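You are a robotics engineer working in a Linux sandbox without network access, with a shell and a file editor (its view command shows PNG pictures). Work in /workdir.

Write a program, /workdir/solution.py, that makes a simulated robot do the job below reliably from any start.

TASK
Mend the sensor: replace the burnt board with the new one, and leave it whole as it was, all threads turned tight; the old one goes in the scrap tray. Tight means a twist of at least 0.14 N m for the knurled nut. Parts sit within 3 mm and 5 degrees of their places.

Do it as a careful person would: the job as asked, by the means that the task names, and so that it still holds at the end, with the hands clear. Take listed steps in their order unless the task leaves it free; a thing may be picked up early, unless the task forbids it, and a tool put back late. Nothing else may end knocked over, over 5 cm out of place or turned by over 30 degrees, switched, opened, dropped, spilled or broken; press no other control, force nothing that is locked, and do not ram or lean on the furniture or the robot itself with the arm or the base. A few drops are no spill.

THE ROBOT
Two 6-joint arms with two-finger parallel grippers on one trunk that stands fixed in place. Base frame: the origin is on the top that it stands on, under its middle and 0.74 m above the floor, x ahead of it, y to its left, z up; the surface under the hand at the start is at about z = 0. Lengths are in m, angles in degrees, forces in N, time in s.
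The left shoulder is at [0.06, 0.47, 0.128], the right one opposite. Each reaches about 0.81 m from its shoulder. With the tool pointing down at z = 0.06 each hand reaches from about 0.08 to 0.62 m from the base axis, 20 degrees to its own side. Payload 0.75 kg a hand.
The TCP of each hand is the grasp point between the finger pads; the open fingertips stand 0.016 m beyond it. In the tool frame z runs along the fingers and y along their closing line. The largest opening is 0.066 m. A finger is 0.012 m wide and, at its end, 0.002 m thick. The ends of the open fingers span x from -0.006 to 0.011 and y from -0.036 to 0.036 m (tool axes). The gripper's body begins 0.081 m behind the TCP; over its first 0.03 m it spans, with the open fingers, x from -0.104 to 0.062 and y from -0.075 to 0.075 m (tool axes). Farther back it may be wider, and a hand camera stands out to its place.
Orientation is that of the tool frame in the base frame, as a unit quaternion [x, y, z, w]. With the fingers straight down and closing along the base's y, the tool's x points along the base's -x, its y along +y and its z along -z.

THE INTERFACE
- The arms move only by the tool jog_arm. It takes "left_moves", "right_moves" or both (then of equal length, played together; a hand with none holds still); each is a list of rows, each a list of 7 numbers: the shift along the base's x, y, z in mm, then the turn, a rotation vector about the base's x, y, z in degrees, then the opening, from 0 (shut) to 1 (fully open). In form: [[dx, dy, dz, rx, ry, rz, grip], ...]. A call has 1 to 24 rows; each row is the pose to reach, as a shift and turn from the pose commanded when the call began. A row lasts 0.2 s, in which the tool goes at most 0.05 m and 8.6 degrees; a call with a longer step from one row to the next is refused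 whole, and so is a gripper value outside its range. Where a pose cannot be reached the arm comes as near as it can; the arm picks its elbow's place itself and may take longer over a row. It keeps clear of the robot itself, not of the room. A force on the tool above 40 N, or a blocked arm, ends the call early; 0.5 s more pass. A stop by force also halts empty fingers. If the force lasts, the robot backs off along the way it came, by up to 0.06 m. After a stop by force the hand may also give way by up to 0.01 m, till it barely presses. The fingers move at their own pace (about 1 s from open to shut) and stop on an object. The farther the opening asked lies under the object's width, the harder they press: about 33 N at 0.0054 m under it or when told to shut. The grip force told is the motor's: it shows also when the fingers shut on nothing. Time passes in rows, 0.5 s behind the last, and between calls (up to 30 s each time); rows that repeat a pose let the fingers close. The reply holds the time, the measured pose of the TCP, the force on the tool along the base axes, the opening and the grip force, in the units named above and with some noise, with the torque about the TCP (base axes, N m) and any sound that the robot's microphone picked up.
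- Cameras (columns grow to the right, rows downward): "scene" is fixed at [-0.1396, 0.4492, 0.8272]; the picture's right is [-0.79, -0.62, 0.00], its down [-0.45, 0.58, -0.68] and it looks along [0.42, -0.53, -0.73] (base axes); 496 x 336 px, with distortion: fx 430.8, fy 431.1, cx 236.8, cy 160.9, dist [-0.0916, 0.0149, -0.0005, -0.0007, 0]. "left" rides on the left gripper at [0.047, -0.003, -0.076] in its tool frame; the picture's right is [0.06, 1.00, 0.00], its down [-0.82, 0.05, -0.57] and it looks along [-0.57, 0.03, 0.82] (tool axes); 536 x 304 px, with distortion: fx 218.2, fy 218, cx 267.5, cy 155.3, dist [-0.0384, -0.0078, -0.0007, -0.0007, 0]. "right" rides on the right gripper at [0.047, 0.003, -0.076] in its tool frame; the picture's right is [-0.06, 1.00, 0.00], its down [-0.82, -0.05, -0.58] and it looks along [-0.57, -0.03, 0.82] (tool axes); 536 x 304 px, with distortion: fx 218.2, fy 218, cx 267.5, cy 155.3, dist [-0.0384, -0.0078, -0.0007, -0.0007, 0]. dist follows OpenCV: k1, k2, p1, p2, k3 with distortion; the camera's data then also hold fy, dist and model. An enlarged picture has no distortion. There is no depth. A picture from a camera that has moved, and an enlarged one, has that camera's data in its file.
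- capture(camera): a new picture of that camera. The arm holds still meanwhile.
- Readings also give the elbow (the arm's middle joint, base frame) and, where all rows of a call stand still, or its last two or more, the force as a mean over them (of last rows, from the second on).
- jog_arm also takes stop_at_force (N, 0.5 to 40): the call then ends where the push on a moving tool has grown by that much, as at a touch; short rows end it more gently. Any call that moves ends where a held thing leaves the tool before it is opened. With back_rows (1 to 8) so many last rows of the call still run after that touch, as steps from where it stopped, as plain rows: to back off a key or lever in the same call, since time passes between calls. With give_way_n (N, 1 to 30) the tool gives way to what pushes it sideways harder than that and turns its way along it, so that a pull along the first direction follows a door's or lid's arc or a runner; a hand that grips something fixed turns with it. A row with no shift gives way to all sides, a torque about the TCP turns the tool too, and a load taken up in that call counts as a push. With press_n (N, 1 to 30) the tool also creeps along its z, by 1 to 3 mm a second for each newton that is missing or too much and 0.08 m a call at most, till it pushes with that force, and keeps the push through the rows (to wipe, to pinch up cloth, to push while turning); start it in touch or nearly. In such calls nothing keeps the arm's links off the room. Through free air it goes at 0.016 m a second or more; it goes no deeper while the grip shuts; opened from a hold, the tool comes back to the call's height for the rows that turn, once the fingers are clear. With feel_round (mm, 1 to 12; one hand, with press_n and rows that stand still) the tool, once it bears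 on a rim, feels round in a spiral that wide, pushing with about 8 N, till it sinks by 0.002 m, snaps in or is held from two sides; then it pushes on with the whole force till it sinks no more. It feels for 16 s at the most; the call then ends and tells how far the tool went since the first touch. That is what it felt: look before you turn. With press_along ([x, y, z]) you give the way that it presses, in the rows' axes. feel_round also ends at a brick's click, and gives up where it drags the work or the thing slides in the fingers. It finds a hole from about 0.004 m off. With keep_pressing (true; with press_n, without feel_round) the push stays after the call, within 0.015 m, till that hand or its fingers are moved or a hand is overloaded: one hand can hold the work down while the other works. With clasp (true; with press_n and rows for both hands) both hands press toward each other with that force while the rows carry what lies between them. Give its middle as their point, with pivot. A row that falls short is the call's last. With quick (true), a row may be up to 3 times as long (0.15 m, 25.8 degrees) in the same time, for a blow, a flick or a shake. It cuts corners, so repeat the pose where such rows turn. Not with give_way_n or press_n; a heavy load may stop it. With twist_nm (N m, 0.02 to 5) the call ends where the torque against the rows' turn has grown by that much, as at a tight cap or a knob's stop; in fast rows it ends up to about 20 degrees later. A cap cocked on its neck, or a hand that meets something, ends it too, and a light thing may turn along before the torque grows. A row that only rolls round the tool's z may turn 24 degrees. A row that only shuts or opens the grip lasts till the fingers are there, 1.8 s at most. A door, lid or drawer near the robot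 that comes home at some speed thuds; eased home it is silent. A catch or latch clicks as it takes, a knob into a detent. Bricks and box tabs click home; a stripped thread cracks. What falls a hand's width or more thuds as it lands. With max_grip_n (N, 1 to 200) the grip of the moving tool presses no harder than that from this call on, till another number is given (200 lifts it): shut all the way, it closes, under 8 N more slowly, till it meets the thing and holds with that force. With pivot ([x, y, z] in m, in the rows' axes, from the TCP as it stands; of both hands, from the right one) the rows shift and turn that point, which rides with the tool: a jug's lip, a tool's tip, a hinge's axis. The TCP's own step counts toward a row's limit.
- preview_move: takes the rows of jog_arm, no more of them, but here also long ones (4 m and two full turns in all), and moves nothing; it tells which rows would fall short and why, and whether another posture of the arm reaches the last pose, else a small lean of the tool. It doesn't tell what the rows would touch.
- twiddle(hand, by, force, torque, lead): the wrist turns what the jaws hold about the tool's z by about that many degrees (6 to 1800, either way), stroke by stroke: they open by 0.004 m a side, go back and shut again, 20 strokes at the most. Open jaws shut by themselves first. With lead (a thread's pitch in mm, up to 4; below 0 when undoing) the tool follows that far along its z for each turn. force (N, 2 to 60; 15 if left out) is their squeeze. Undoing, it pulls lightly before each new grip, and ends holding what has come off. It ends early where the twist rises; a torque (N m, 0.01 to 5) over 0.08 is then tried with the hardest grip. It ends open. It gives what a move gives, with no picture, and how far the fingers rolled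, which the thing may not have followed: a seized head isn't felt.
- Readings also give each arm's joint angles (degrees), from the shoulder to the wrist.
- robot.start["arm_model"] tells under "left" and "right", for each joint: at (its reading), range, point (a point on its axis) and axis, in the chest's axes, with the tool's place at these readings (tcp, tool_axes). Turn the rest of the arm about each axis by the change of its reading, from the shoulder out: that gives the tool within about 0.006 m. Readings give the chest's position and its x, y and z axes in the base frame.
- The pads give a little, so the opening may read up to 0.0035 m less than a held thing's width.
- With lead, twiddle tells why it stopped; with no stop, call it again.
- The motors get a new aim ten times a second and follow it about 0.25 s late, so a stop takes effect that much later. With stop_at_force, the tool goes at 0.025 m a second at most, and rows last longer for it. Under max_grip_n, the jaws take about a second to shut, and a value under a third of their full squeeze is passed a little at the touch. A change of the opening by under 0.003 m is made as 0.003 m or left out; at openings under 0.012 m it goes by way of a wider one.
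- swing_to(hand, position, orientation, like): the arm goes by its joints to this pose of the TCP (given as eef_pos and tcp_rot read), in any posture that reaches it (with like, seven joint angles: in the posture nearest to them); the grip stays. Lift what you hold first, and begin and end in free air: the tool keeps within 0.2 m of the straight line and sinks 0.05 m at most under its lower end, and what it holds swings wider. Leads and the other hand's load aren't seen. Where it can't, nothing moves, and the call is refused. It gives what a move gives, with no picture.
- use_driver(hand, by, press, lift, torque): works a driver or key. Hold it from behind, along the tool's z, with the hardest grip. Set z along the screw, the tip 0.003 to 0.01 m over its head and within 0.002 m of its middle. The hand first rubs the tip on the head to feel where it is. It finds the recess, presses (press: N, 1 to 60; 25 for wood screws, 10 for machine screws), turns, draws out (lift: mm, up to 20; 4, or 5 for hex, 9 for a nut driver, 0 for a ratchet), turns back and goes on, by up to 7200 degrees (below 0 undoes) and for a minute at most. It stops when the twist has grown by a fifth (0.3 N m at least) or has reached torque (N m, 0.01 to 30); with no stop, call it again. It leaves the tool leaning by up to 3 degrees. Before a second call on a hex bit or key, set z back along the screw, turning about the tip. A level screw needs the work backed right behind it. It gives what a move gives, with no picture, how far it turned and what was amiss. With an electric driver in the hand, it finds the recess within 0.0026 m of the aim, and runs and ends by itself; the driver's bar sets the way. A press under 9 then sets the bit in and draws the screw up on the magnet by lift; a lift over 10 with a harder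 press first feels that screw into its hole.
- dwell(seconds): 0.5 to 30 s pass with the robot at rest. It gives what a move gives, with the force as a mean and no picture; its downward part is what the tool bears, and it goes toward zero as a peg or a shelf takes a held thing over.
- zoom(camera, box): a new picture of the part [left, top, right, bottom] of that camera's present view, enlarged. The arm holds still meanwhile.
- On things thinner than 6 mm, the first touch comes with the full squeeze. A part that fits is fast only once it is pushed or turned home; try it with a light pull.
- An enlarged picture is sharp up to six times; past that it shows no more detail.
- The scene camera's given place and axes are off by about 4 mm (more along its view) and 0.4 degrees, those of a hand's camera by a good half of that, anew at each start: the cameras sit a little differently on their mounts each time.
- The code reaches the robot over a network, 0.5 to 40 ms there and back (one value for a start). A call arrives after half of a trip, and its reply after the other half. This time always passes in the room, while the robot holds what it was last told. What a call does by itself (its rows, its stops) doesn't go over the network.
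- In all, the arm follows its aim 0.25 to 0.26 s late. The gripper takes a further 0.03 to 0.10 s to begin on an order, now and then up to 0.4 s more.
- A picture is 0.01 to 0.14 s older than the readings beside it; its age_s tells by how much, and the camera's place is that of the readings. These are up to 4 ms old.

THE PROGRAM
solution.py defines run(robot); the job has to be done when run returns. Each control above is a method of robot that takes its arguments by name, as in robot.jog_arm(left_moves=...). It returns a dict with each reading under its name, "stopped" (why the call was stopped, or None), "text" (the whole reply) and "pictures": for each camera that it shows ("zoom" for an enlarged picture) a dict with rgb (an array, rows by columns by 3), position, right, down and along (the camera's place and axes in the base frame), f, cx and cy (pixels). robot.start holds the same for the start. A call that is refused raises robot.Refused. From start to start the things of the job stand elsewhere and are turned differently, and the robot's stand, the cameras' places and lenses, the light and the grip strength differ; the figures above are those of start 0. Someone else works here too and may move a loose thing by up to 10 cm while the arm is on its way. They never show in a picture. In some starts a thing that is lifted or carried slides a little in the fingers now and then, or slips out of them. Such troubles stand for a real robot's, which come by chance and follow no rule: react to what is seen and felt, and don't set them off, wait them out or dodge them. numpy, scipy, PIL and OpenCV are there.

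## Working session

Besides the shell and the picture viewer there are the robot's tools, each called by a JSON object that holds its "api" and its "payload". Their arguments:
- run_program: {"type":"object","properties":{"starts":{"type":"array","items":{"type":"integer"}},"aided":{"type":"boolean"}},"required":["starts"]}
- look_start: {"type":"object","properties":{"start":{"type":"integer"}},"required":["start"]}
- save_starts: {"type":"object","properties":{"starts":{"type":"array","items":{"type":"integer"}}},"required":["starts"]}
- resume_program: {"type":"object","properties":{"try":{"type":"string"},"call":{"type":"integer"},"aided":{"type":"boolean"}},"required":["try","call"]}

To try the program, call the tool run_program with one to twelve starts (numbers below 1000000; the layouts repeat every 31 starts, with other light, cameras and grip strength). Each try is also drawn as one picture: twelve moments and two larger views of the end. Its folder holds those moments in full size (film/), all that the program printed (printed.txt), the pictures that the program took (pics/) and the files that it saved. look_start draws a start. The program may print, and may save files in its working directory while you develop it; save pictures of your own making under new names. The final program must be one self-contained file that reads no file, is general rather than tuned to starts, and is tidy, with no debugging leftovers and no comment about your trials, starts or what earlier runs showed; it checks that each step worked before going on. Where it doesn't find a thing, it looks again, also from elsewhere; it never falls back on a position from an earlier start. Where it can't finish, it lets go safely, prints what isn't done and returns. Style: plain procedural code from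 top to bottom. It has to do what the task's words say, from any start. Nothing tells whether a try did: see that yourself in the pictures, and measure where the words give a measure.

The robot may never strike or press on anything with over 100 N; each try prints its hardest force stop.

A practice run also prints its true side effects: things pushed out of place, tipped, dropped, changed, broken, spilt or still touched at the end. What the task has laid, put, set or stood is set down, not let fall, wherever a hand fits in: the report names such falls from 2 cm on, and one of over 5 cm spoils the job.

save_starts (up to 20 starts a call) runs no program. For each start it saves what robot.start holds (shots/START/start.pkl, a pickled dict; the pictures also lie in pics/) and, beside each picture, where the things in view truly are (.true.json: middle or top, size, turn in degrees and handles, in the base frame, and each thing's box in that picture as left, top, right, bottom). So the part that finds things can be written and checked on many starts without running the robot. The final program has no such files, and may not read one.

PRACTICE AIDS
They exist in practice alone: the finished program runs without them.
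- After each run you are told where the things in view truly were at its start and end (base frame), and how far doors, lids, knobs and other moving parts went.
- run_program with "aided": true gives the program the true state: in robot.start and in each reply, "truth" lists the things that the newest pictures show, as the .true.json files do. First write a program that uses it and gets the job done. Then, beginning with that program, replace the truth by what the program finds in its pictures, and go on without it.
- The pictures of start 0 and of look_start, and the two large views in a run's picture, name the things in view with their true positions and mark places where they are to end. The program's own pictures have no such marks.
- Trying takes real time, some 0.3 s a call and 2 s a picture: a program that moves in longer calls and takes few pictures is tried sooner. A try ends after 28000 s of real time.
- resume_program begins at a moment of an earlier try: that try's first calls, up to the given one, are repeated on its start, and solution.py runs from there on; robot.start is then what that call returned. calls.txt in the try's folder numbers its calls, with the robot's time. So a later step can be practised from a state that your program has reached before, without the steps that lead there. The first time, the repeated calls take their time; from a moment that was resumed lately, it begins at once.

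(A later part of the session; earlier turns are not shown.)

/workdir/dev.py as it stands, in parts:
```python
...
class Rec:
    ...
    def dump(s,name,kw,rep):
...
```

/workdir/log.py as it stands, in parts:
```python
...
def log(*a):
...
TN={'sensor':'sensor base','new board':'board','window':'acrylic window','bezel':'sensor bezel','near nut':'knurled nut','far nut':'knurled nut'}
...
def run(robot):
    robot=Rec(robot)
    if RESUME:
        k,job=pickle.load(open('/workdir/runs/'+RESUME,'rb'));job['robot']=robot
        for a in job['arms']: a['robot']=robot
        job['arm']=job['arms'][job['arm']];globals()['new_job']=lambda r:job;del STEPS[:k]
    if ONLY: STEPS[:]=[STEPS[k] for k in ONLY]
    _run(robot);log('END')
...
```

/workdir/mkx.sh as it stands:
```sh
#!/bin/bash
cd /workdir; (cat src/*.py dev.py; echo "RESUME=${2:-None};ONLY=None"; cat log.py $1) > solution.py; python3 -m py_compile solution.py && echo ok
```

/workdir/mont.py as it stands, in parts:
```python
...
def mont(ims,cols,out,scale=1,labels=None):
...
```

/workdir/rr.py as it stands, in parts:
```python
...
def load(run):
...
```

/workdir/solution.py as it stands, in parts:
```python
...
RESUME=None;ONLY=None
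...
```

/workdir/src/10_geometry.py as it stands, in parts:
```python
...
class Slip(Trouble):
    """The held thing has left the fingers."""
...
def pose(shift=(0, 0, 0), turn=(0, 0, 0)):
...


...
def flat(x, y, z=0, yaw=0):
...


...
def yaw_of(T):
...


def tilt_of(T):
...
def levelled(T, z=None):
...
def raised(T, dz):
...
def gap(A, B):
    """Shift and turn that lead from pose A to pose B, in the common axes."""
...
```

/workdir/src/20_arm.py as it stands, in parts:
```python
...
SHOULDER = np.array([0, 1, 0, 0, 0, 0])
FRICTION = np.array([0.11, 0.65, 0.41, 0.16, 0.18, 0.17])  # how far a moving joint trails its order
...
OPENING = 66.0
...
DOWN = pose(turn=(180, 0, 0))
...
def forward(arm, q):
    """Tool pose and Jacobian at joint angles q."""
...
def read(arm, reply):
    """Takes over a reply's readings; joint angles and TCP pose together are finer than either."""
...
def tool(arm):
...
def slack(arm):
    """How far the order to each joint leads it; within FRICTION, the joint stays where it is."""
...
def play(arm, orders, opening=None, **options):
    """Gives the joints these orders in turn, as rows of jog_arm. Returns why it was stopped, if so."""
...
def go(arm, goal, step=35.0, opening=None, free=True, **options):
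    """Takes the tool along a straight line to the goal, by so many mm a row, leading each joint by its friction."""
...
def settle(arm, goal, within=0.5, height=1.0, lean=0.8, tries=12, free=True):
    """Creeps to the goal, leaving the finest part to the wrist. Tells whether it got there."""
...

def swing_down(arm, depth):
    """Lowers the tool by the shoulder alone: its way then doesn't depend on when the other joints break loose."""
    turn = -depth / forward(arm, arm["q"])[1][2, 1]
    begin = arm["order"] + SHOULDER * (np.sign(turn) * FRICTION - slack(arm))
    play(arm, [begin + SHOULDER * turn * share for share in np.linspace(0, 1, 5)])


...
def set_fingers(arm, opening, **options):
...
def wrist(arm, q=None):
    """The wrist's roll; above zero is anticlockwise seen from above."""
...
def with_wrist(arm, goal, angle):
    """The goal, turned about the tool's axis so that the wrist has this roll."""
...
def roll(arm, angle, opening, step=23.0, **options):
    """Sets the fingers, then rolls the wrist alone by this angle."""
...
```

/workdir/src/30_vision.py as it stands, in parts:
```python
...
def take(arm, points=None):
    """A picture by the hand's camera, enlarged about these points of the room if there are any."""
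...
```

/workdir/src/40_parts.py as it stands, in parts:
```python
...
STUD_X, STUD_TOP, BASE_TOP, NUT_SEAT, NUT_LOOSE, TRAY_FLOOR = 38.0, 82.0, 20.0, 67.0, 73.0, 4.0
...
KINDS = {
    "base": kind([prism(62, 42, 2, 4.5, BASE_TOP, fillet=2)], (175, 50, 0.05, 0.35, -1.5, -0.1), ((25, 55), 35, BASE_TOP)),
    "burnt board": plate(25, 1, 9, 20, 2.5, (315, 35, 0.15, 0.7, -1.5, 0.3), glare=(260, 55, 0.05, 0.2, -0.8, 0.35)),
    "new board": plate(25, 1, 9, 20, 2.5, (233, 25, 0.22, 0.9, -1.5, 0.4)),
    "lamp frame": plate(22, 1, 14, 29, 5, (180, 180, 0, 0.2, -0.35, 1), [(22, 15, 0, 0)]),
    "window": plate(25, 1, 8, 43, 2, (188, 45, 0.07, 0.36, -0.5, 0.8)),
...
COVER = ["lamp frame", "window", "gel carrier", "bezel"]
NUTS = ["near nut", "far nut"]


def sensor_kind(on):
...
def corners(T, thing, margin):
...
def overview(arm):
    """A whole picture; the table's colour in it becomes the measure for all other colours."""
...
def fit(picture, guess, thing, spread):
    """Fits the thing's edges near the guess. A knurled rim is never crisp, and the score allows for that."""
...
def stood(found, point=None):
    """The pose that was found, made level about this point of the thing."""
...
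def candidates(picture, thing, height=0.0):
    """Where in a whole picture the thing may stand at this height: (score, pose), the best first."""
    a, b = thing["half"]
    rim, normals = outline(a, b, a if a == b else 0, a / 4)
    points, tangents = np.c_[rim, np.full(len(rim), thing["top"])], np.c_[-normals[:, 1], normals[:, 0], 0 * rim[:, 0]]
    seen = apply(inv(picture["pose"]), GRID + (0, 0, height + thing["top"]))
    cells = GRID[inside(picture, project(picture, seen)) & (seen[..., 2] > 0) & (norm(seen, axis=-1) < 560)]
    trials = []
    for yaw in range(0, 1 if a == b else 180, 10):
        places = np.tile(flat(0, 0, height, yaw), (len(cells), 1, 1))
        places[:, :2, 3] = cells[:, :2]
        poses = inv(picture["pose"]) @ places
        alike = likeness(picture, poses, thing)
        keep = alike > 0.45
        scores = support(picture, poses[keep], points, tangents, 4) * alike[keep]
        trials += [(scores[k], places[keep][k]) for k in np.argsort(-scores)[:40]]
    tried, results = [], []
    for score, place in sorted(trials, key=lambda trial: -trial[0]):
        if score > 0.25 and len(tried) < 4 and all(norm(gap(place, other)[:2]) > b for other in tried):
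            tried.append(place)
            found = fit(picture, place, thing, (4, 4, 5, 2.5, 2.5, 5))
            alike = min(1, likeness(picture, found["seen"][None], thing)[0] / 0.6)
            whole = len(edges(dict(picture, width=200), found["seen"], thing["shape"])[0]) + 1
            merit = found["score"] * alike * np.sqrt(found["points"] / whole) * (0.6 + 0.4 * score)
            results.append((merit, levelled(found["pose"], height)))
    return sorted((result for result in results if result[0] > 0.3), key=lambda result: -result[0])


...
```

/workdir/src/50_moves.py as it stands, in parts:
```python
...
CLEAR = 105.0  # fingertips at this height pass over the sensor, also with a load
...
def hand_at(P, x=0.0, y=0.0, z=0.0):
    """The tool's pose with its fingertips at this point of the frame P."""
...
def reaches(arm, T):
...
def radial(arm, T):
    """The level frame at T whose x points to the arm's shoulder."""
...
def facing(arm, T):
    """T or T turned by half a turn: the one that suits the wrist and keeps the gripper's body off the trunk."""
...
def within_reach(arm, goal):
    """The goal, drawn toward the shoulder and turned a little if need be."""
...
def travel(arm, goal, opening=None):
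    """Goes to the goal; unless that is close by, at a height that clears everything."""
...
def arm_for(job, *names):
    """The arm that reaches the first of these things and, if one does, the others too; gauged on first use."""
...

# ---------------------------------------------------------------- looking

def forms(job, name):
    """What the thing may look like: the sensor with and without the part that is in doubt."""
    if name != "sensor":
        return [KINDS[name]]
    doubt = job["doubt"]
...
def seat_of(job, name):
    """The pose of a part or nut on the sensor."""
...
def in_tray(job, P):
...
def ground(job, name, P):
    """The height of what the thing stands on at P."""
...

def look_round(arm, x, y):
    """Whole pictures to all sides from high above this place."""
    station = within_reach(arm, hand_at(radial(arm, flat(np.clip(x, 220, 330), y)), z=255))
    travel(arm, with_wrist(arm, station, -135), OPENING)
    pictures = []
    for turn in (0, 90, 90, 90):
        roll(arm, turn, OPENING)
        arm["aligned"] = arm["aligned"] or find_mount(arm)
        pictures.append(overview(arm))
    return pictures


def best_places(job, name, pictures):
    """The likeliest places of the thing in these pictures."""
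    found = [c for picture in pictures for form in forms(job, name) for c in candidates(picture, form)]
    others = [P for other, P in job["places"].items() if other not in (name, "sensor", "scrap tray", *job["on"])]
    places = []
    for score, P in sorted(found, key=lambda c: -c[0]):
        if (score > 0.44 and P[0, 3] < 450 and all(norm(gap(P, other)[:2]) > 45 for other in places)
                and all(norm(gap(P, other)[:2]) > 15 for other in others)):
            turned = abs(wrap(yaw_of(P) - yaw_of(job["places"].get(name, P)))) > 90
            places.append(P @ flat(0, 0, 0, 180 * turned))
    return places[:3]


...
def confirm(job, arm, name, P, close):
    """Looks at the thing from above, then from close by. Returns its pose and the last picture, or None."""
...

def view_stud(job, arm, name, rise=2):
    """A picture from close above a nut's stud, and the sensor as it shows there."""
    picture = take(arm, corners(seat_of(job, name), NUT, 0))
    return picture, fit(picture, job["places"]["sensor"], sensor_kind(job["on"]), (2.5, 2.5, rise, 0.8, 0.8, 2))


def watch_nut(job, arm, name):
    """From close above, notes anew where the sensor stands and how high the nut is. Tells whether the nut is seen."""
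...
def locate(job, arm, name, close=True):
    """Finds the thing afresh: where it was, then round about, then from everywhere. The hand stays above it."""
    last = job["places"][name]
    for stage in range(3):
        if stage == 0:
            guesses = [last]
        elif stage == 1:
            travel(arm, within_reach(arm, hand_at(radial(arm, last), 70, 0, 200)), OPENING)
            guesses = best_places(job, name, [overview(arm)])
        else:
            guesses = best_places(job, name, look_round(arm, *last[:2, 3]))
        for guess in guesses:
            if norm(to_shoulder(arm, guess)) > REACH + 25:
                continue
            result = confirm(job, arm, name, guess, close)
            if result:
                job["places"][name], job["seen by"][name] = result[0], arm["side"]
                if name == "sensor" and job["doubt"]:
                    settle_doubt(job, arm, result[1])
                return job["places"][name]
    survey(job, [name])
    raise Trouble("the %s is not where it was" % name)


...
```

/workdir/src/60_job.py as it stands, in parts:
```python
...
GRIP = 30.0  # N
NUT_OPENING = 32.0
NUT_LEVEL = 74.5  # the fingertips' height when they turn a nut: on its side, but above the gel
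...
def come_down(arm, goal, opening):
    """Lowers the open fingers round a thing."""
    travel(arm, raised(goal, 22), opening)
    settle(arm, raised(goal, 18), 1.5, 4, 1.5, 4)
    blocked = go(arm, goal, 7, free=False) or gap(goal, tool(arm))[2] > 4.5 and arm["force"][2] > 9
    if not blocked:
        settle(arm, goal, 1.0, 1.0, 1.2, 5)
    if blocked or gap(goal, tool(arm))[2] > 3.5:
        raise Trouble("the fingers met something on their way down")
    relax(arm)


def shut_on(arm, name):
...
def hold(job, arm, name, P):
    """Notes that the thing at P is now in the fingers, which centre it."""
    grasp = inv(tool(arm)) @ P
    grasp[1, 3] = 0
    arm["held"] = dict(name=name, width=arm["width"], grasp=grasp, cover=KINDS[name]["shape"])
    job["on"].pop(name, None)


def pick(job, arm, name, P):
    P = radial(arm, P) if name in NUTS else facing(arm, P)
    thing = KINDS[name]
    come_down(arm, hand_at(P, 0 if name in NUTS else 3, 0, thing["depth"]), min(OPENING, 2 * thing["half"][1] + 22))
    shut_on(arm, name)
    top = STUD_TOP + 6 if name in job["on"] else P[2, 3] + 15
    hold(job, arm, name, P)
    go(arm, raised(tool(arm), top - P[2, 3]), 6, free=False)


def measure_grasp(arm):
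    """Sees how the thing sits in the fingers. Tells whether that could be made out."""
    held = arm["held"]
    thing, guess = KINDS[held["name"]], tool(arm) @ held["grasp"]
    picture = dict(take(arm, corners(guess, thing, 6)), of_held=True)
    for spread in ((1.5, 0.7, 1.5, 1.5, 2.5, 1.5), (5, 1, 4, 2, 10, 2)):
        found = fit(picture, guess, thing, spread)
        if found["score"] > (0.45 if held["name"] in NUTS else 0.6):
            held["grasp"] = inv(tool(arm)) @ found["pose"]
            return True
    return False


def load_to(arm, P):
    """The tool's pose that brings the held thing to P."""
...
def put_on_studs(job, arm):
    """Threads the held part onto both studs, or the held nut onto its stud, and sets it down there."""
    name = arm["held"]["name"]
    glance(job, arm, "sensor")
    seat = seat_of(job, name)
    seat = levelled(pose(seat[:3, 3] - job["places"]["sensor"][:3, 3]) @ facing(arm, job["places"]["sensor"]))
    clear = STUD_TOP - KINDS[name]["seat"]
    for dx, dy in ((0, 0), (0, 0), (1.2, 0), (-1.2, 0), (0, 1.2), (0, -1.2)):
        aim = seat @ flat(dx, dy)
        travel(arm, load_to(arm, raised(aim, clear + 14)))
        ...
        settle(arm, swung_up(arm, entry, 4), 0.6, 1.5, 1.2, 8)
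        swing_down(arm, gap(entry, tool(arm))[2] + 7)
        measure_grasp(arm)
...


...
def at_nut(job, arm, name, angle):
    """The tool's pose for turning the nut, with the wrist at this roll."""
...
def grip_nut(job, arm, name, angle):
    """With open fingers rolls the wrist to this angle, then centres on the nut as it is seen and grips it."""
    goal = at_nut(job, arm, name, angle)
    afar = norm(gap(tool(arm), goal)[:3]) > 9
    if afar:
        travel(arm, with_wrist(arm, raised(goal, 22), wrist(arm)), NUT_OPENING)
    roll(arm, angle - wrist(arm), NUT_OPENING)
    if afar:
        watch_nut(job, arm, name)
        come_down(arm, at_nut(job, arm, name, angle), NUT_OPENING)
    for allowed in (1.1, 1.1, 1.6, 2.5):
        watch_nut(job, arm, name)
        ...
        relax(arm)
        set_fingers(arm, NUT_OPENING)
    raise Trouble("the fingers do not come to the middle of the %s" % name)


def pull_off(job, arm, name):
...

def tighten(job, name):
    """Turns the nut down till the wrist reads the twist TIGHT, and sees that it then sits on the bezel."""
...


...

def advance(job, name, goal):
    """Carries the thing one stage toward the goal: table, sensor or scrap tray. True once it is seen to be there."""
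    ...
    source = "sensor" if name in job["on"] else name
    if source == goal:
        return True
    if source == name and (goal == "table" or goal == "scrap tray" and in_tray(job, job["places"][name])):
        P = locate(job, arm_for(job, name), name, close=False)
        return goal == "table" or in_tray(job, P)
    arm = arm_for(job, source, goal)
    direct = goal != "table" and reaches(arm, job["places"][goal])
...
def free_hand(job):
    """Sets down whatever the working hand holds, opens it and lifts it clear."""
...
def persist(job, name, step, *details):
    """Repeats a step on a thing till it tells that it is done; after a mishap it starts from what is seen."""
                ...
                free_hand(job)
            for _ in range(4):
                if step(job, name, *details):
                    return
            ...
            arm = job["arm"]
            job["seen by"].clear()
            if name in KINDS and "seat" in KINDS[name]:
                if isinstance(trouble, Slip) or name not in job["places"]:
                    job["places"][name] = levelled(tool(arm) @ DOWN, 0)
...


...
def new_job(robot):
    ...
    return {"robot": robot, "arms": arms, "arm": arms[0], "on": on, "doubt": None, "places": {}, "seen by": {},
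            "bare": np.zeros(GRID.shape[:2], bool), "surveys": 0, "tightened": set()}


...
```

```bash
cd /workdir && cp -r src old/src_022 && python3 - <<'E'
import re
def sub(f,a,b):
    s=open('src/'+f).read();assert s.count(a)==1,(f,a,s.count(a));open('src/'+f,'w').write(s.replace(a,b))
sub('20_arm.py','''def swing_down(arm, depth):
    """Lowers the tool by the shoulder alone: its way then doesn't depend on when the other joints break loose."""
    turn = -depth / forward(arm, arm["q"])[1][2, 1]
    begin = arm["order"] + SHOULDER * (np.sign(turn) * FRICTION - slack(arm))
    play(arm, [begin + SHOULDER * turn * share for share in np.linspace(0, 1, 5)])
''','''def swing_down(arm, level):
    """Lowers the tool by the shoulder alone: its way then doesn't depend on when the other joints break loose."""
    sink = -forward(arm, arm["q"])[1][2, 1]
    begin = arm["order"] + SHOULDER * (np.sign(sink) * FRICTION - slack(arm))
    for _ in range(2):
        depth = tool(arm)[2, 3] - level
        if depth > 2:
            play(arm, [begin + SHOULDER * share * depth / sink for share in np.linspace(0, 1, 5)])
            begin = arm["order"]
''')
sub('60_job.py','swing_down(arm, gap(entry, tool(arm))[2] + 7)','swing_down(arm, entry[2, 3] - 7)')
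sub('60_job.py','''(0.45 if held["name"] in NUTS else 0.6)''','''(0.35 if held["name"] in NUTS else 0.6)''')
sub('60_job.py','''    if afar:
        travel(arm, with_wrist(arm, raised(goal, 22), wrist(arm)), NUT_OPENING)
    roll(arm, angle - wrist(arm), NUT_OPENING)
    if afar:
        watch_nut(job, arm, name)
        come_down(arm, at_nut(job, arm, name, angle), NUT_OPENING)
''','''    if not afar:
        set_fingers(arm, NUT_OPENING)
    travel(arm, with_wrist(arm, raised(goal, 22 if afar else 12), wrist(arm)), NUT_OPENING)
    roll(arm, angle - wrist(arm), NUT_OPENING)
    if afar:
        watch_nut(job, arm, name)
        come_down(arm, at_nut(job, arm, name, angle), NUT_OPENING)
    else:
        go(arm, goal, 6)
''')
sub('60_job.py','"""With open fingers rolls the wrist to this angle, then centres on the nut as it is seen and grips it."""','"""Rolls the wrist to this angle, clear of the gel, then centres on the nut as it is seen and grips it."""')
sub('60_job.py','''    set_fingers(arm, NUT_OPENING)
    go(arm, raised(tool(arm), 14), 7)
    if not (tight and watch_nut(job, arm, name) and job["on"][name] < NUT_SEAT + 1.5):
''','''    set_fingers(arm, NUT_OPENING)
    go(arm, raised(tool(arm), 14), 7)
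    if not (tight and seated(job, arm, name)):
''')
sub('60_job.py','''def tighten(job, name):''','''def seated(job, arm, name):
    """Tells whether the nut is down on the bezel, by two views from opposite sides, whose errors cancel."""
    heights = []
    for turn in (0, -180 * np.copysign(1, wrist(arm))):
        roll(arm, turn, NUT_OPENING)
        if watch_nut(job, arm, name):
            heights.append(job["on"][name])
    return len(heights) > 0 and np.mean(heights) < NUT_SEAT + 2


def tighten(job, name):''')
# askew parts
sub('60_job.py','''    travel(arm, raised(goal, 22), opening)
    settle(arm, raised(goal, 18), 1.5, 4, 1.5, 4)
''','''    travel(arm, goal @ flat(0, 0, -22), opening)
    settle(arm, goal @ flat(0, 0, -18), 1.5, 4, 1.5, 4)
''')
sub('60_job.py','''    P = radial(arm, P) if name in NUTS else facing(arm, P)
    thing = KINDS[name]
    come_down(arm, hand_at(P, 0 if name in NUTS else 3, 0, thing["depth"]), min(OPENING, 2 * thing["half"][1] + 22))
    shut_on(arm, name)
    top = STUD_TOP + 6 if name in job["on"] else P[2, 3] + 15
    hold(job, arm, name, P)
    go(arm, raised(tool(arm), top - P[2, 3]), 6, free=False)
''','''    """Takes the thing up from P; after a miss, with another of the GRIPS."""
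    thing, (spare, along, turn) = KINDS[name], GRIPS[job["misses"] % len(GRIPS)]
    job["misses"] += 1
    if name in NUTS:
        P, along = P @ flat(0, 0, 0, yaw_of(radial(arm, P)) - yaw_of(P) + turn), 0
    else:
        P = facing(arm, P)
    come_down(arm, hand_at(P, along, 0, thing["depth"]), min(OPENING, 2 * thing["half"][1] + spare))
    shut_on(arm, name)
    hold(job, arm, name, P)
    go(arm, raised(tool(arm), 15 if lies_flat(job, name, P) else max(15, STUD_TOP + 6 - P[2, 3])), 6, free=False)
''')
sub('60_job.py','''    job["on"].pop(name, None)


def pick''','''    job["on"].pop(name, None)
    job.update(fallen=None, misses=0)


def pick''')
sub('60_job.py','''NUT_OPENING = 32.0''','''GRIPS = [(22, 3, 0), (9, 3, 0), (11, 24, 60), (11, -20, -60)]  # spare opening; place along a plate; turn about a nut
NUT_OPENING = 32.0''')
sub('60_job.py','''    if source == goal:
        return True
    if source == name and (goal == "table" or goal == "scrap tray" and in_tray(job, job["places"][name])):
        P = locate(job, arm_for(job, name), name, close=False)
        return goal == "table" or in_tray(job, P)
''','''    if job["fallen"] != name:
        if source == goal:
            return True
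        if source == name and lies_in(job, name, goal):
            locate(job, arm_for(job, name), name, close=False)
            return lies_in(job, name, goal)
''')
sub('60_job.py','''def advance(job''','''def lies_in(job, name, goal):
    P = job["places"][name]
    return lies_flat(job, name, P) and goal == ("scrap tray" if in_tray(job, P) else "table")


def advance(job''')
sub('60_job.py','''            job["seen by"].clear()
''','''            job["seen by"].clear()
            job["fallen"] = name if isinstance(trouble, Slip) else None
''')
sub('60_job.py','''"surveys": 0, "tightened": set()}''','''"surveys": 0, "misses": 0, "fallen": None, "tightened": set()}''')
sub('60_job.py','for _ in range(4):\n                if step','for _ in range(5):\n                if step')
sub('50_moves.py','''def look_round(''','''def lies_flat(job, name, P):
    return tilt_of(P) < 5 and abs(P[2, 3] - ground(job, name, P)) < 6


def look_round(''')
sub('50_moves.py','''def best_places(job, name, pictures):
    """The likeliest places of the thing in these pictures."""
    found = [c for picture in pictures for form in forms(job, name) for c in candidates(picture, form)]
''','''def best_places(job, name, pictures):
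    """The likeliest places of the thing in these pictures; a part that isn't on the table is sought higher up."""
    found = [c for picture in pictures for form in forms(job, name) for c in candidates(picture, form)]
    if name in PARTS and name in job["places"] and all(score < 0.75 for score, _ in found):
        found += [c for picture in pictures for height in HEAPS for c in candidates(picture, KINDS[name], height)]
''')
sub('50_moves.py','''def view_stud(''','''def confirm_askew(job, arm, name, P):
    """Likewise for a part that has fallen onto something, and may lie high or lean; two views have to agree."""
    thing = KINDS[name]
    travel(arm, within_reach(arm, hand_at(facing(arm, levelled(P, 0)), 32, 0, 125 + 0.7 * P[2, 3])), OPENING)
    picture = take(arm, corners(P, thing, 35))
    eye = picture["pose"][:3, 3]
    guesses = [pose((P[:3, 3] - eye) * dz / (P[2, 3] - eye[2])) @ P @ pose(turn=(*lean, 0))
               for dz in (-15, 0, 15) for lean in LEANS if P[2, 3] + dz > -8]
    found = max((fit(picture, guess, thing, (6, 6, 7, 6, 6, 5)) for guess in guesses), key=lambda found: found["score"])
    if found["score"] < 0.55:
        return None
    P = found["pose"]
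    travel(arm, within_reach(arm, hand_at(facing(arm, levelled(P, 0)), 10, 0, max(CLEAR, P[2, 3] + 50))))
    picture = take(arm, corners(P, thing, 10))
    found = fit(picture, P, thing, (2, 2, 3, 3, 3, 1.5))
    if found["score"] < 0.6 or norm(gap(P, found["pose"])) > 12 or found["pose"][2, 3] < -6:
        return None
    return found["pose"] if tilt_of(found["pose"]) > 4 else stood(found), picture


def view_stud(''')
sub('50_moves.py','''            result = confirm(job, arm, name, guess, close)
''','''            result = confirm(job, arm, name, guess, close) if guess[2, 3] < HEAPS[0] - 5 else None
            if not result and name in PARTS and (stage > 0 or guess[2, 3] > 6):
                result = confirm_askew(job, arm, name, guess)
''')
sub('50_moves.py','''# ---------------------------------------------------------------- looking
''','''# ---------------------------------------------------------------- looking

HEAPS = (20, 45, 70)  # heights at which a fallen part is sought
LEANS = [(0, 0), (20, 0), (-20, 0), (0, 15), (0, -15)]

''')
sub('40_parts.py','''NUTS = ["near nut", "far nut"]
''','''NUTS = ["near nut", "far nut"]
PARTS = ["burnt board", "new board"] + COVER + NUTS
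''')
sub('40_parts.py','''            found = fit(picture, place, thing, (4, 4, 5, 2.5, 2.5, 5))
''','''            found = fit(picture, place, thing, (5, 5, 8, 9, 9, 5) if height else (4, 4, 5, 2.5, 2.5, 5))
''')
sub('40_parts.py','''results.append((merit, levelled(found["pose"], height)))''','''results.append((merit, levelled(found["pose"], None if height else 0)))''')
sub('60_job.py','''if name in KINDS and "seat" in KINDS[name]:''','''if name in PARTS:''')
E
sed -i "s/wrapf('swing_down'.*/wrapf('swing_down',lambda r,arm,d:log('  swing %.1f'%d,f1(tool(arm)[:3,3]),st(arm)),lambda arm,d:log('  from',f1(tool(arm)[:3,3])))\nwrapf('confirm_askew',lambda r,job,arm,name,P:log(' askew',name,r and f1([*r[0][:3,3],*turn_of(inv(levelled(r[0]))@r[0])[:2]]),tru(name)))/" log.py
sed -i "s/job\['arm'\]=job\['arms'\]\[job\['arm'\]\];/job['arm']=job['arms'][job['arm']];job.setdefault('misses',0);job.setdefault('fallen',None);/" log.py
cat > exp5.py <<'E'
def drops(job,plan):
    for name,target in plan:
        state={}
        def dropper(job,name):
            if not state:
                state[1]=1
                source='sensor' if name in job['on'] else name
                arm=arm_for(job,source);P=locate(job,arm,source)
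                pick(job,arm,name,seat_of(job,name) if source=='sensor' else P)
                over,dx,dy,yaw,z=target
                T=facing(arm,levelled(job['places'][over],0)@flat(dx,dy,z,yaw))
                travel(arm,within_reach(arm,load_to(arm,T)));arm['held']=None;set_fingers(arm,OPENING)
                t=[t for t in arm['robot'].capture(camera='scene')['truth'] if t['name']==TN.get(name,name)]
                log('DROP',name,target,[([round(1000*c) for c in t['centre']],t['yaw'],t['tilt']) for t in t])
                raise Slip('dropped')
            return advance(job,name,'table')
        try: _persist(job,name,dropper);log('RECOVERED')
        except Trouble as e: log('LOST',name);free_hand(job)
_persist=persist.__closure__[[c.cell_contents.__name__ if callable(c.cell_contents) else '' for c in persist.__closure__].index('persist')].cell_contents
def run(robot):
    robot=Rec(robot)
    k,job=pickle.load(open('/workdir/runs/'+RESUME,'rb'));job['robot']=robot
    for a in job['arms']: a['robot']=robot
    job['arm']=job['arms'][job['arm']];job.update(misses=0,fallen=None);JOB.update(job)
    rng=np.random.default_rng(SEED);plan=[]
    for i in range(COUNT):
        name=NAMES[i%len(NAMES)]
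        if rng.random()<0.7: t=('sensor',rng.normal()*15,rng.choice([-1,1])*rng.uniform(3,60),rng.normal()*20,100)
        else: t=(rng.choice([n for n in job['places'] if n not in(name,'sensor','scrap tray')+tuple(NUTS) and n not in job['on'] and reaches(job['arm'],job['places'][n])]),rng.normal()*25,rng.normal()*25,rng.uniform(-90,90),100)
        plan.append((name,tuple(round(float(v)) if not isinstance(v,str) else str(v) for v in t)))
    drops(job,plan)
E
ls runs/022_start17/*.pkl runs/022_start16/*.pkl | tr '\n' ' '; grep "located.*sensor" runs/022_start1[367]/log.txt | awk -F: '!s[$1]++' | cut -c1-150
```

```text
runs/022_start16/job0_0.pkl runs/022_start16/job10_442.pkl runs/022_start16/job11_476.pkl runs/022_start16/job12_508.pkl runs/022_start16/job13_542.pkl runs/022_start16/job14_679.pkl runs/022_start16/job15_803.pkl runs/022_start16/job1_49.pkl runs/022_start16/job2_140.pkl runs/022_start16/job3_218.pkl runs/022_start16/job4_240.pkl runs/022_start16/job5_261.pkl runs/022_start16/job6_286.pkl runs/022_start16/job7_311.pkl runs/022_start16/job8_379.pkl runs/022_start16/job9_408.pkl runs/022_start16/rec.pkl runs/022_start17/job0_0.pkl runs/022_start17/job10_435.pkl runs/022_start17/job11_479.pkl runs/022_start17/job12_505.pkl runs/022_start17/job13_537.pkl runs/022_start17/job14_646.pkl runs/022_start17/job15_753.pkl runs/022_start17/job1_49.pkl runs/022_start17/job2_130.pkl runs/022_start17/job3_211.pkl runs/022_start17/job4_233.pkl runs/022_start17/job5_256.pkl runs/022_start17/job6_279.pkl runs/022_start17/job7_301.pkl runs/022_start17/job8_371.pkl runs/022_start17/job9_406.pkl runs/022_start17/rec.pkl runs/022_start13/log.txt:[25 38]  located right sensor (295.7 -72.9 -7.6 135.4) [(288, -70, 0, -45.0, 0)] {'near nut': 67.0, 'far nut': 67.0} 7
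runs/022_start16/log.txt:[28 48]  located left sensor (107.3 183.4 -1.9 42.0) [(110, 196, 0, -137.0, 0)] {'near nut': 67.0, 'far nut': 67.0} 7
runs/022_start17/log.txt:[28 48]  located left sensor (130.2 168.9 -1.5 24.4) [(133, 170, 0, -154.0, 0)] {'near nut': 67.0, 'far nut': 67.0} 7
```

```bash
cd /workdir && (echo "SEED=1;COUNT=12;NAMES=['window','gel carrier','bezel','near nut']"; cat exp5.py) > tmp/e.py; ./mkx.sh tmp/e.py "'022_start17/job6_279.pkl'"
```

```text
ok
```

{"api": "resume_program", "payload": {"try": "022_start17", "call": 279, "aided": true}}

```text
start 17: the program ran to its end; ended at 5544 s after 2887 calls; force stops 0; side effects: none; picture: runs/026_start17/film.png
truly, at the start (base frame, m): sensor base middle [0.133, 0.17, 0.041], turned -154.0 degrees; board middle [0.333, 0.27, 0.008], turned -102.0 degrees; lamp frame middle [0.133, 0.17, 0.036], turned -154.0 degrees; acrylic window middle [0.133, 0.17, 0.047], turned -154.0 degrees; gel carrier middle [0.133, 0.17, 0.06], turned -154.0 degrees; sensor bezel middle [0.133, 0.17, 0.063], turned -154.0 degrees; knurled nut middle [0.168, 0.186, 0.073], turned -154.0 degrees; knurled nut middle [0.099, 0.153, 0.073], turned -154.0 degrees; burnt board middle [0.133, 0.17, 0.028], turned -154.0 degrees; scrap top [0.325, -0.137, 0.004], turned -95.0 degrees; backdrop cloth middle [0.324, 0.508, 0.02], its own corners [[0.223, 0.583, 0.005], [0.269, 0.487, 0.001], [0.374, 0.417, 0.001], [0.364, 0.628, 0.001]], 28% lying open; touch sensor leaflet middle [0.548, 0.166, 0.133], turned -89.0 degrees; scrap tray middle [0.325, -0.137, 0.013], turned -95.0 degrees
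truly, at the end (base frame, m): sensor base middle [0.155, 0.176, 0.041], turned -119.0 degrees; board middle [0.333, 0.27, 0.008], turned -102.0 degrees; lamp frame middle [0.366, 0.138, 0.007], turned -59.0 degrees; acrylic window middle [0.201, 0.092, 0.004], turned -109.0 degrees; gel carrier middle [0.421, 0.057, 0.01], turned -6.0 degrees; sensor bezel middle [0.425, 0.137, 0.004], turned -59.0 degrees; knurled nut middle [0.432, 0.129, 0.007], turned -71.0 degrees; knurled nut middle [0.239, 0.212, 0.007], turned -157.0 degrees; burnt board middle [0.155, 0.176, 0.028], turned -119.0 degrees; scrap top [0.325, -0.137, 0.004], turned -95.0 degrees; backdrop cloth middle [0.324, 0.508, 0.02], its own corners [[0.223, 0.583, 0.005], [0.269, 0.487, 0.001], [0.374, 0.417, 0.001], [0.364, 0.628, 0.001]], 28% lying open; scrap tray middle [0.325, -0.137, 0.013], turned -95.0 degrees; touch sensor leaflet middle [0.571, 0.171, 0.133], turned -85.0 degrees
e window is not where it was
Trying again: the sensor is not where it was
Trying again: the sensor is not where it was
Trying again: the sensor is not where it was
Trying again: the sensor is not where it was
Trying again: the sensor is not where it was
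Trying again: the sensor is not where it was
Trying again: the fingers met something on their way down
Trying again: the sensor is not where it was
Trying again: the sensor is not where it was
Trying again: the sensor is not where it was
Trying again: the sensor is not where it was
Trying again: the sensor is not where it was
Trying again: the sensor is not where it was
Trying again: the fingers met something on their way down
Trying again: the sensor is not where it was
Trying again: the sensor is not where it was
Trying again: the sensor is not where it was
Trying again: the sensor is not where it was
Trying again: the sensor is not where it was
Trying again: the sensor is not where it was
Trying again: dropped
Trying again: the sensor is not where it was
Trying again: the sensor is not where it was
Trying again: the sensor is not where it was
Trying again: the sensor is not where it was
Trying again: the sensor is not where it was
Trying again: the sensor is not where it was
Trying again: the fingers did not get the window
Trying again: the sensor is not where it was
Trying again: the sensor is not where it was
Trying again: the sensor is not where it was
Trying again: the sensor is not where it was
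Trying again: the sensor is not where it was
Trying again: the sensor is not where it was
Trying again: dropped
Trying again: the sensor is not where it was
Trying again: the sensor is not where it was
Trying again: the sensor is not where it was
Trying again: the sensor is not where it was
Trying again: the sensor is not where it was
Trying again: the sensor is not where it was
Trying again: the bezel is not where it was
Trying again: the sensor is not where it was
Trying again: the sensor is not where it was
Trying again: the sensor is not where it was
Trying again: the sensor is not where it was
Trying again: the sensor is not where it was
Trying again: the sensor is not where it was
Trying again: the fingers met something on their way down
Trying again: the sensor is not where it was
Trying again: the sensor is not where it was
Trying again: the sensor is not where it was
Trying again: the sensor is not where it was
Trying again: the sensor is not where it was
Trying again: the sensor is not where it was
```

```bash
cd /workdir; awk '/DROP/,/LOST|RECOV/' runs/026_start17/log.txt | cut -c1-200 | head -70
```

```text
[17 395] DROP window ('sensor', 12, -57, 18, 100) [([170, 121, 15], -153.0, 27)]
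[17 395] PRINT Trying again: dropped
[20 397]    rec 0.72 n757 (-3.0 1.4 -2.2 0.6 2.3 0.2) tilt 2.4
[20 397]    rec 0.66 n584 (-4.0 3.5 -11.2 1.9 3.3 -0.0) tilt 3.8
[22 399]    rec 0.75 n752 (0.2 -0.5 3.0 -0.1 0.2 -0.2) tilt 0.2
[22 399]    rec 0.64 n582 (-0.3 2.1 -6.0 1.8 0.6 -0.2) tilt 1.9
[22 399]    rec 0.39 n263 (1.3 -0.2 -4.4 -0.0 -2.6 0.1) tilt 2.6
[22 399]  located left sensor (132.6 167.5 0.8 26.4) [(133, 170, 0, -154.0, 0)] {} 2
[25 401]    rec 0.56 n324 (-5.9 -0.5 -7.9 -0.2 0.2 -17.2) tilt 0.3
[27 404]    cand [('0.61', '(126.8 156.0)'), ('0.36', '(168.0 120.4)')]
[27 404]    cand [('0.68', '(133.6 164.0)'), ('0.41', '(165.4 127.0)')]
[27 404]    cand [('0.69', '(133.5 164.1)'), ('0.34', '(439.7 206.9)'), ('0.33', '(423.1 264.7)')]
[27 404]    cand [('0.64', '(133.5 164.2)'), ('0.37', '(471.2 206.8)'), ('0.34', '(409.7 206.0)')]
[29 410]    rec 0.71 n240 (1.7 3.2 0.0 -0.2 15.8 0.7) tilt 15.8
[29 410]    rec 0.71 n297 (1.6 2.5 -2.1 -12.4 12.9 -1.1) tilt 14.9
[29 410]    rec 0.69 n297 (1.7 3.8 0.3 13.4 12.8 2.1) tilt 14.5
[29 410]    rec 0.67 n239 (1.8 2.8 -0.9 4.7 0.1 2.2) tilt 15.9
[29 410]    rec 0.64 n258 (3.6 2.9 -18.5 0.7 -3.9 2.4) tilt 18.9
[29 410]    rec 0.70 n240 (-4.1 3.1 -14.8 -0.2 15.6 0.7) tilt 15.6
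[29 410]    rec 0.70 n297 (-4.2 -2.7 -15.9 -12.5 12.9 -1.1) tilt 14.9
[29 410]    rec 0.69 n297 (-4.1 8.8 -14.0 13.3 11.9 2.0) tilt 13.8
[29 410]    rec 0.66 n239 (0.1 2.9 -16.6 6.6 -0.7 2.2) tilt 15.8
[29 410]    rec 0.70 n270 (-9.0 3.2 -17.8 -5.9 22.8 0.9) tilt 9.8
[29 410]    rec 0.64 n239 (-9.9 2.7 -30.4 6.9 12.6 1.2) tilt 14.3
[29 410]    rec 0.76 n323 (-9.1 -5.9 -29.8 -1.1 6.6 -2.4) tilt 20.1
[29 410]    rec 0.65 n323 (-8.6 10.3 -24.6 0.8 6.5 3.1) tilt 20.4
[29 410]    rec 0.68 n239 (-1.7 2.4 -32.2 4.5 -0.1 2.2) tilt 15.6
[29 410]    rec 0.54 n269 (-14.2 4.9 -21.3 0.4 21.5 -0.2) tilt 6.5
[31 412]    rec 0.70 n322 (3.0 1.0 5.0 -0.7 -5.6 2.5) tilt 18.3
[31 412]  askew window (132.0 167.9 27.0 18.3 0.9) [(170, 121, 0, -153.0, 27)]
[31 412]  located left window (132.0 167.9 27.0 26.5) [(170, 121, 0, -153.0, 27)]  2
[32 412]  spot window (370.0 130.0 117.4)
[33 413]   settle True (0.7 -0.2 1.6 0.0 0.1 0.8)
[34 415]   go z28 (1.0 -1.8 2.8 -0.1 -0.1 -0.2) F(2.1 -3.7 12.3) Tz0.06 w65.0 
[39 418]   settle False (0.7 -1.7 2.4 -0.6 -0.3 0.1)
[41 425]   shut window (138.0 164.5 44.4) F(1.0 -2.3 12.7) Tz0.01 w48.3 
[42 428]   go z89 (-0.8 6.8 -20.6 3.4 0.5 0.0) F(1.5 -3.1 -19.8) Tz0.06 w46.1 
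[43 429]   go z105 (-1.4 4.3 -20.0 3.1 0.8 0.2) F(0.9 -2.9 -18.4) Tz0.07 w46.1 
[44 433] PRINT Trying again: the window slipped from the fingers
[46 437]   go z132 (0.1 -1.2 8.5 -0.7 -0.2 -0.1) F(2.5 -6.8 -0.8) Tz0.01 w65.9 
[47 437]    rec 0.09 n752 (-9.9 -7.2 -0.1 1.2 0.4 9.7) tilt 1.3
[47 437]    rec 0.09 n582 (-13.2 -6.7 -2.3 1.1 0.9 6.7) tilt 1.4
[58 453]    cand [('0.45', '(363.5 139.4)')]
[58 453]    cand [('0.37', '(358.5 138.5)')]
[58 453]    cand [('0.41', '(366.0 137.4)')]
[78 486]    cand [('0.40', '(359.2 137.6)')]
[78 486]    cand [('0.33', '(362.5 129.5)')]
[78 486]    cand [('0.42', '(386.6 121.1)')]
[78 486]    cand [('0.31', '(204.5 197.8)')]
[78 486] PRINT Trying again: the sensor is not where it was
[84 512]    rec 0.13 n746 (-13.2 -9.3 -0.3 0.1 -0.1 8.1) tilt 0.1
[84 512]    rec 0.09 n579 (-12.5 -11.7 -1.0 -4.3 0.4 6.4) tilt 4.3
[95 528]    cand [('0.47', '(363.0 139.1)')]
[95 528]    cand [('0.40', '(364.7 145.0)')]
[95 528]    cand [('0.40', '(365.2 135.2)')]
[107 555]   go z255 (4.2 4.9 -1.7 -0.2 0.7 -0.3) F(-4.0 -4.2 -2.7) Tz-0.02 w65.9 
[115 561]    cand [('0.43', '(391.4 100.8)'), ('0.32', '(377.4 79.1)')]
[115 561]    cand [('0.34', '(383.0 83.5)')]
[115 561] PRINT Trying again: the sensor is not where it was
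[121 584]    rec 0.13 n748 (-14.4 -11.5 0.2 -2.2 1.7 10.7) tilt 2.8
[121 584]    rec 0.10 n584 (-14.0 -12.0 -0.5 -3.6 2.0 7.8) tilt 4.2
[132 600]    cand [('0.45', '(362.5 139.0)')]
[132 600]    cand [('0.37', '(358.0 139.2)')]
[132 600]    cand [('0.41', '(364.5 138.2)')]
[152 633]    cand [('0.48', '(363.3 141.3)')]
[152 633]    cand [('0.40', '(363.0 138.8)')]
[152 633]    cand [('0.40', '(359.5 141.8)')]
[152 633]    cand [('0.38', '(185.9 169.8)'), ('0.36', '(185.5 174.0)')]
[152 633] PRINT Trying again: the sensor is not where it was
[158 658]    rec 0.11 n746 (-11.8 -9.1 -1.3 -0.8 0.7 10.3) tilt 1.1
```

```bash
cd /workdir && grep "DROP\|LOST\|RECOV" runs/026_start17/log.txt | cut -c1-150; cat > t11.py <<'E'
from lib import *
import sys
run=sys.argv[1];R=rr.load(run)
ks=[int(a) for a in sys.argv[2:]]
mont([rr.pic(R[k][2])['rgb'] for k in ks],3,'m.png',0.9,ks)
E
python3 t11.py 026_start17 17 22 25 27 29 47
```

```text
[17 395] DROP window ('sensor', 12, -57, 18, 100) [([170, 121, 15], -153.0, 27)]
[226 780] LOST window
[244 813] DROP gel carrier ('sensor', -8, -26, 7, 100) [([352, 90, 17], -51.0, 20)]
[466 1195] LOST gel carrier
[483 1226] DROP bezel ('sensor', 0, 22, -3, 100) [([409, 119, 13], -90.0, 20)]
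[705 1604] LOST bezel
[948 2042] LOST near nut
[1217 2549] LOST window
[1448 2942] LOST gel carrier
[1683 3349] LOST bezel
[1707 3388] DROP near nut ('sensor', -6, 38, 13, 100) [([420, 130, 10], -80.0, 59), ([239, 212, 7], -157.0, 0)]
[1927 3788] LOST near nut
[2163 4214] LOST window
[2179 4247] DROP gel carrier ('bezel', -17, -2, 61, 100) [([421, 57, 10], -6.0, 0)]
[2395 4632] LOST gel carrier
[2653 5088] LOST bezel
[2886 5532] LOST near nut
```

View /workdir/m.png

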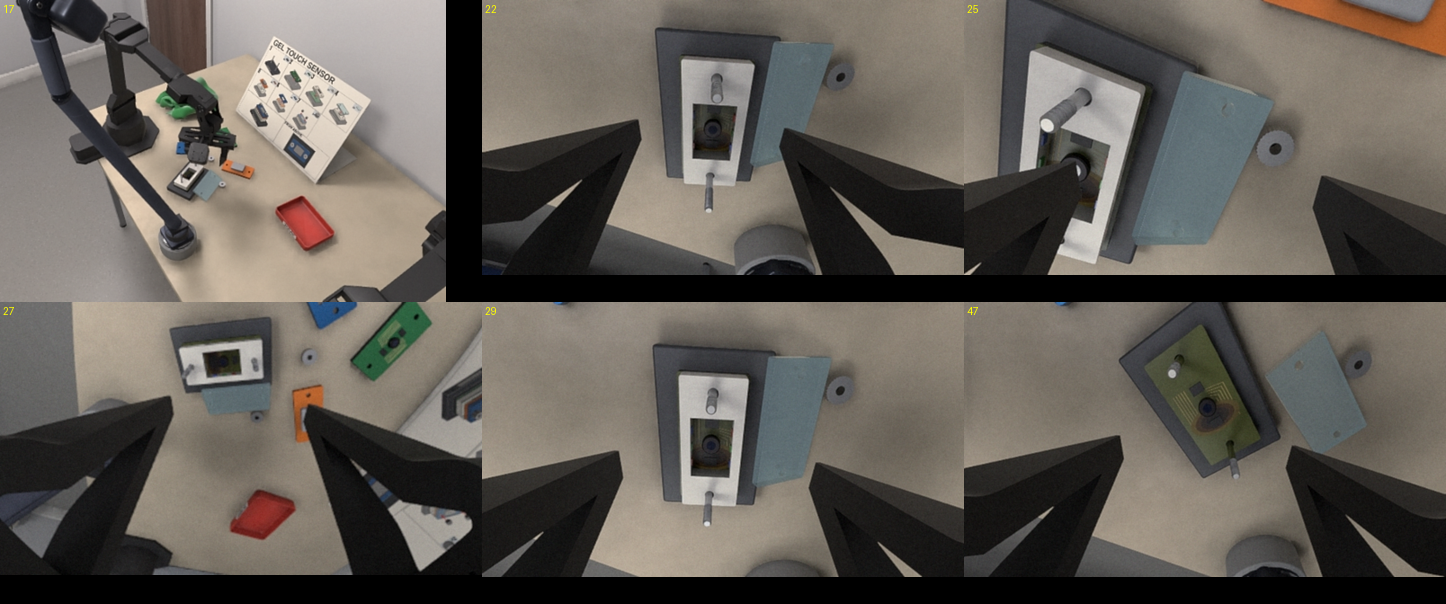

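```bash
cd /workdir && cat > exp6.py <<'E'
def run(robot):
    robot=Rec(robot)
    k,job=pickle.load(open('/workdir/runs/'+RESUME,'rb'));job['robot']=robot
    for a in job['arms']: a['robot']=robot
    job['arm']=job['arms'][job['arm']];job.update(misses=0,fallen=None);JOB.update(job);out=[]
    def true(name,near):
        T=[t for t in robot.capture(camera='scene')['truth']+robot.capture(camera=job['arm']['side'])['truth'] if t['name']==TN.get(name,name)]
        return min(T,key=lambda t:norm(np.array(t['centre'][:2])*1000-near)) if T else None
    for name,(over,dx,dy,yaw) in PLAN:
        try:
            source='sensor' if name in job['on'] else name
            arm=arm_for(job,source);P=locate(job,arm,source)
            pick(job,arm,name,seat_of(job,name) if source=='sensor' else P)
            T=facing(arm,levelled(job['places'][over],0)@flat(dx,dy,100,yaw))
            travel(arm,within_reach(arm,load_to(arm,T)));arm['held']=None;set_fingers(arm,OPENING);set_fingers(arm,OPENING)
            last=job['places'][name]=levelled(tool(arm)@DOWN,0)
            travel(arm,within_reach(arm,hand_at(radial(arm,last),70,0,200)),OPENING);far=overview(arm)
            t=true(name,last[:2,3]);log('DROP',name,t and ([round(1000*c) for c in t['centre']],t['yaw'],t['tilt']))
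            P=flat(*np.array(t['centre'][:2])*1000+(6,-5),15,t['yaw']+5)
            travel(arm,within_reach(arm,hand_at(facing(arm,levelled(P,0)),32,0,135)),OPENING)
            whole=overview(arm);near=take(arm,corners(P,KINDS[name],35))
            travel(arm,within_reach(arm,hand_at(facing(arm,levelled(P,0)),10,0,CLEAR)),OPENING)
            second=take(arm,corners(P,KINDS[name],20))
            out.append(dict(name=name,truth=t,far=far,whole=whole,near=near,second=second,places=dict(job['places']),on=dict(job['on'])))
            pickle.dump(out,open('drops.pkl','wb'))
        except Trouble as e: log('FAIL',e);return
E
(echo "PLAN=[('gel carrier',('sensor',5,50,10)),('bezel',('sensor',70,0,30)),('near nut',('window',10,22,0)),('window',('sensor',0,-14,10))]"; cat exp6.py) > tmp/e.py; ./mkx.sh tmp/e.py "'022_start17/job6_279.pkl'"
```

```text
ok
```

{"api": "resume_program", "payload": {"try": "022_start17", "call": 279, "aided": true}}

```text
start 17: the program ran to its end; ended at 476 s after 95 calls; force stops 0; side effects: none; picture: runs/027_start17/film.png
truly, at the start (base frame, m): sensor base middle [0.133, 0.17, 0.041], turned -154.0 degrees; board middle [0.333, 0.27, 0.008], turned -102.0 degrees; lamp frame middle [0.133, 0.17, 0.036], turned -154.0 degrees; acrylic window middle [0.133, 0.17, 0.047], turned -154.0 degrees; gel carrier middle [0.133, 0.17, 0.06], turned -154.0 degrees; sensor bezel middle [0.133, 0.17, 0.063], turned -154.0 degrees; knurled nut middle [0.168, 0.186, 0.073], turned -154.0 degrees; knurled nut middle [0.099, 0.153, 0.073], turned -154.0 degrees; burnt board middle [0.133, 0.17, 0.028], turned -154.0 degrees; scrap top [0.325, -0.137, 0.004], turned -95.0 degrees; backdrop cloth middle [0.324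, 0.508, 0.02], its own corners [[0.223, 0.583, 0.005], [0.269, 0.487, 0.001], [0.374, 0.417, 0.001], [0.364, 0.628, 0.001]], 28% lying open; touch sensor leaflet middle [0.548, 0.166, 0.133], turned -89.0 degrees; scrap tray middle [0.325, -0.137, 0.013], turned -95.0 degrees
truly, at the end (base frame, m): sensor base middle [0.133, 0.17, 0.041], turned -154.0 degrees; board middle [0.333, 0.27, 0.008], turned -102.0 degrees; lamp frame middle [0.133, 0.17, 0.036], turned -154.0 degrees; acrylic window middle [0.217, 0.071, 0.004], turned -130.0 degrees; gel carrier middle [0.068, 0.233, 0.01], turned -172.0 degrees; sensor bezel middle [0.209, 0.159, 0.016], turned -118.0 degrees; knurled nut middle [0.137, -0.004, 0.007], turned 93.0 degrees; knurled nut middle [0.239, 0.212, 0.007], turned -157.0 degrees; burnt board middle [0.133, 0.17, 0.028], turned -154.0 degrees; scrap top [0.325, -0.137, 0.004], turned -95.0 degrees; scrap tray middle [0.325, -0.137, 0.013], turned -95.0 degrees; touch sensor leaflet middle [0.548, 0.166, 0.133], turned -89.0 degrees
```

```bash
cd /workdir; grep "DROP\|FAIL" runs/027_start17/log.txt; ls runs/022_start{9,20,25,29}/job[57]_*; (echo "PLAN=[('bezel',('sensor',-5,-48,5)),('gel carrier',('sensor',-62,10,-20)),('window',('sensor',0,46,-10))]"; cat exp6.py) > tmp/e.py; ./mkx.sh tmp/e.py "'022_start17/job6_279.pkl'"
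```

```text
[20 399] DROP gel carrier ([68, 233, 10], -172.0, 0)
[45 428] DROP bezel ([205, 153, 16], -124.0, 30)
[67 449] DROP near nut ([137, -4, 7], 93.0, 180)
[90 472] DROP window ([217, 71, 4], -130.0, 180)
runs/022_start20/job5_251.pkl
runs/022_start20/job7_294.pkl
runs/022_start25/job5_262.pkl
runs/022_start25/job7_308.pkl
runs/022_start29/job5_277.pkl
runs/022_start29/job7_341.pkl
runs/022_start9/job5_260.pkl
runs/022_start9/job7_303.pkl
ok
```

{"api": "resume_program", "payload": {"try": "022_start17", "call": 279, "aided": true}}

```text
start 17: the program ran to its end; ended at 460 s after 70 calls; force stops 0; side effects: none; picture: runs/028_start17/film.png
truly, at the start (base frame, m): sensor base middle [0.133, 0.17, 0.041], turned -154.0 degrees; board middle [0.333, 0.27, 0.008], turned -102.0 degrees; lamp frame middle [0.133, 0.17, 0.036], turned -154.0 degrees; acrylic window middle [0.133, 0.17, 0.047], turned -154.0 degrees; gel carrier middle [0.133, 0.17, 0.06], turned -154.0 degrees; sensor bezel middle [0.133, 0.17, 0.063], turned -154.0 degrees; knurled nut middle [0.168, 0.186, 0.073], turned -154.0 degrees; knurled nut middle [0.099, 0.153, 0.073], turned -154.0 degrees; burnt board middle [0.133, 0.17, 0.028], turned -154.0 degrees; scrap top [0.325, -0.137, 0.004], turned -95.0 degrees; backdrop cloth middle [0.324, 0.508, 0.02], its own corners [[0.223, 0.583, 0.005], [0.269, 0.487, 0.001], [0.374, 0.417, 0.001], [0.364, 0.628, 0.001]], 28% lying open; touch sensor leaflet middle [0.548, 0.166, 0.133], turned -89.0 degrees; scrap tray middle [0.325, -0.137, 0.013], turned -95.0 degrees
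truly, at the end (base frame, m): sensor base middle [0.133, 0.17, 0.041], turned -154.0 degrees; board middle [0.333, 0.27, 0.008], turned -102.0 degrees; lamp frame middle [0.134, 0.169, 0.036], turned -154.0 degrees; acrylic window middle [0.114, 0.231, 0.014], turned -154.0 degrees; gel carrier middle [0.079, 0.138, 0.052], turned 177.0 degrees; sensor bezel middle [0.163, 0.115, 0.015], turned -154.0 degrees; knurled nut middle [0.213, 0.098, 0.007], turned 167.0 degrees; knurled nut middle [0.239, 0.212, 0.007], turned -157.0 degrees; burnt board middle [0.134, 0.17, 0.028], turned -154.0 degrees; scrap top [0.325, -0.137, 0.004], turned -95.0 degrees; backdrop cloth middle [0.324, 0.508, 0.02], its own corners [[0.223, 0.583, 0.005], [0.269, 0.487, 0.001], [0.374, 0.417, 0.001], [0.364, 0.628, 0.001]], 28% lying open; touch sensor leaflet middle [0.548, 0.166, 0.133], turned -89.0 degrees; scrap tray middle [0.325, -0.137, 0.013], turned -95.0 degrees
```

```bash
cd /workdir; grep "DROP\|FAIL" runs/028_start17/log.txt; cat > t13.py <<'E'
from lib import *
import sys
D=[d for r in sys.argv[1:] for d in pickle.load(open('runs/%s/drops.pkl'%r,'rb'))]
D=[d for d in D if 5<d['truth']['tilt']<175]
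mont([d[k]['rgb'] for d in D for k in('far','whole','near')],3,'m.png',0.9,[d['name']+' %d'%d['truth']['tilt'] for d in D for k in range(3)])
E
python3 t13.py 027_start17 028_start17
```

```text
[18 399] DROP bezel ([163, 118, 16], -159.0, 25)
[40 427] DROP gel carrier ([79, 138, 52], 177.0, 67)
[65 456] DROP window ([114, 231, 14], -154.0, 25)
```

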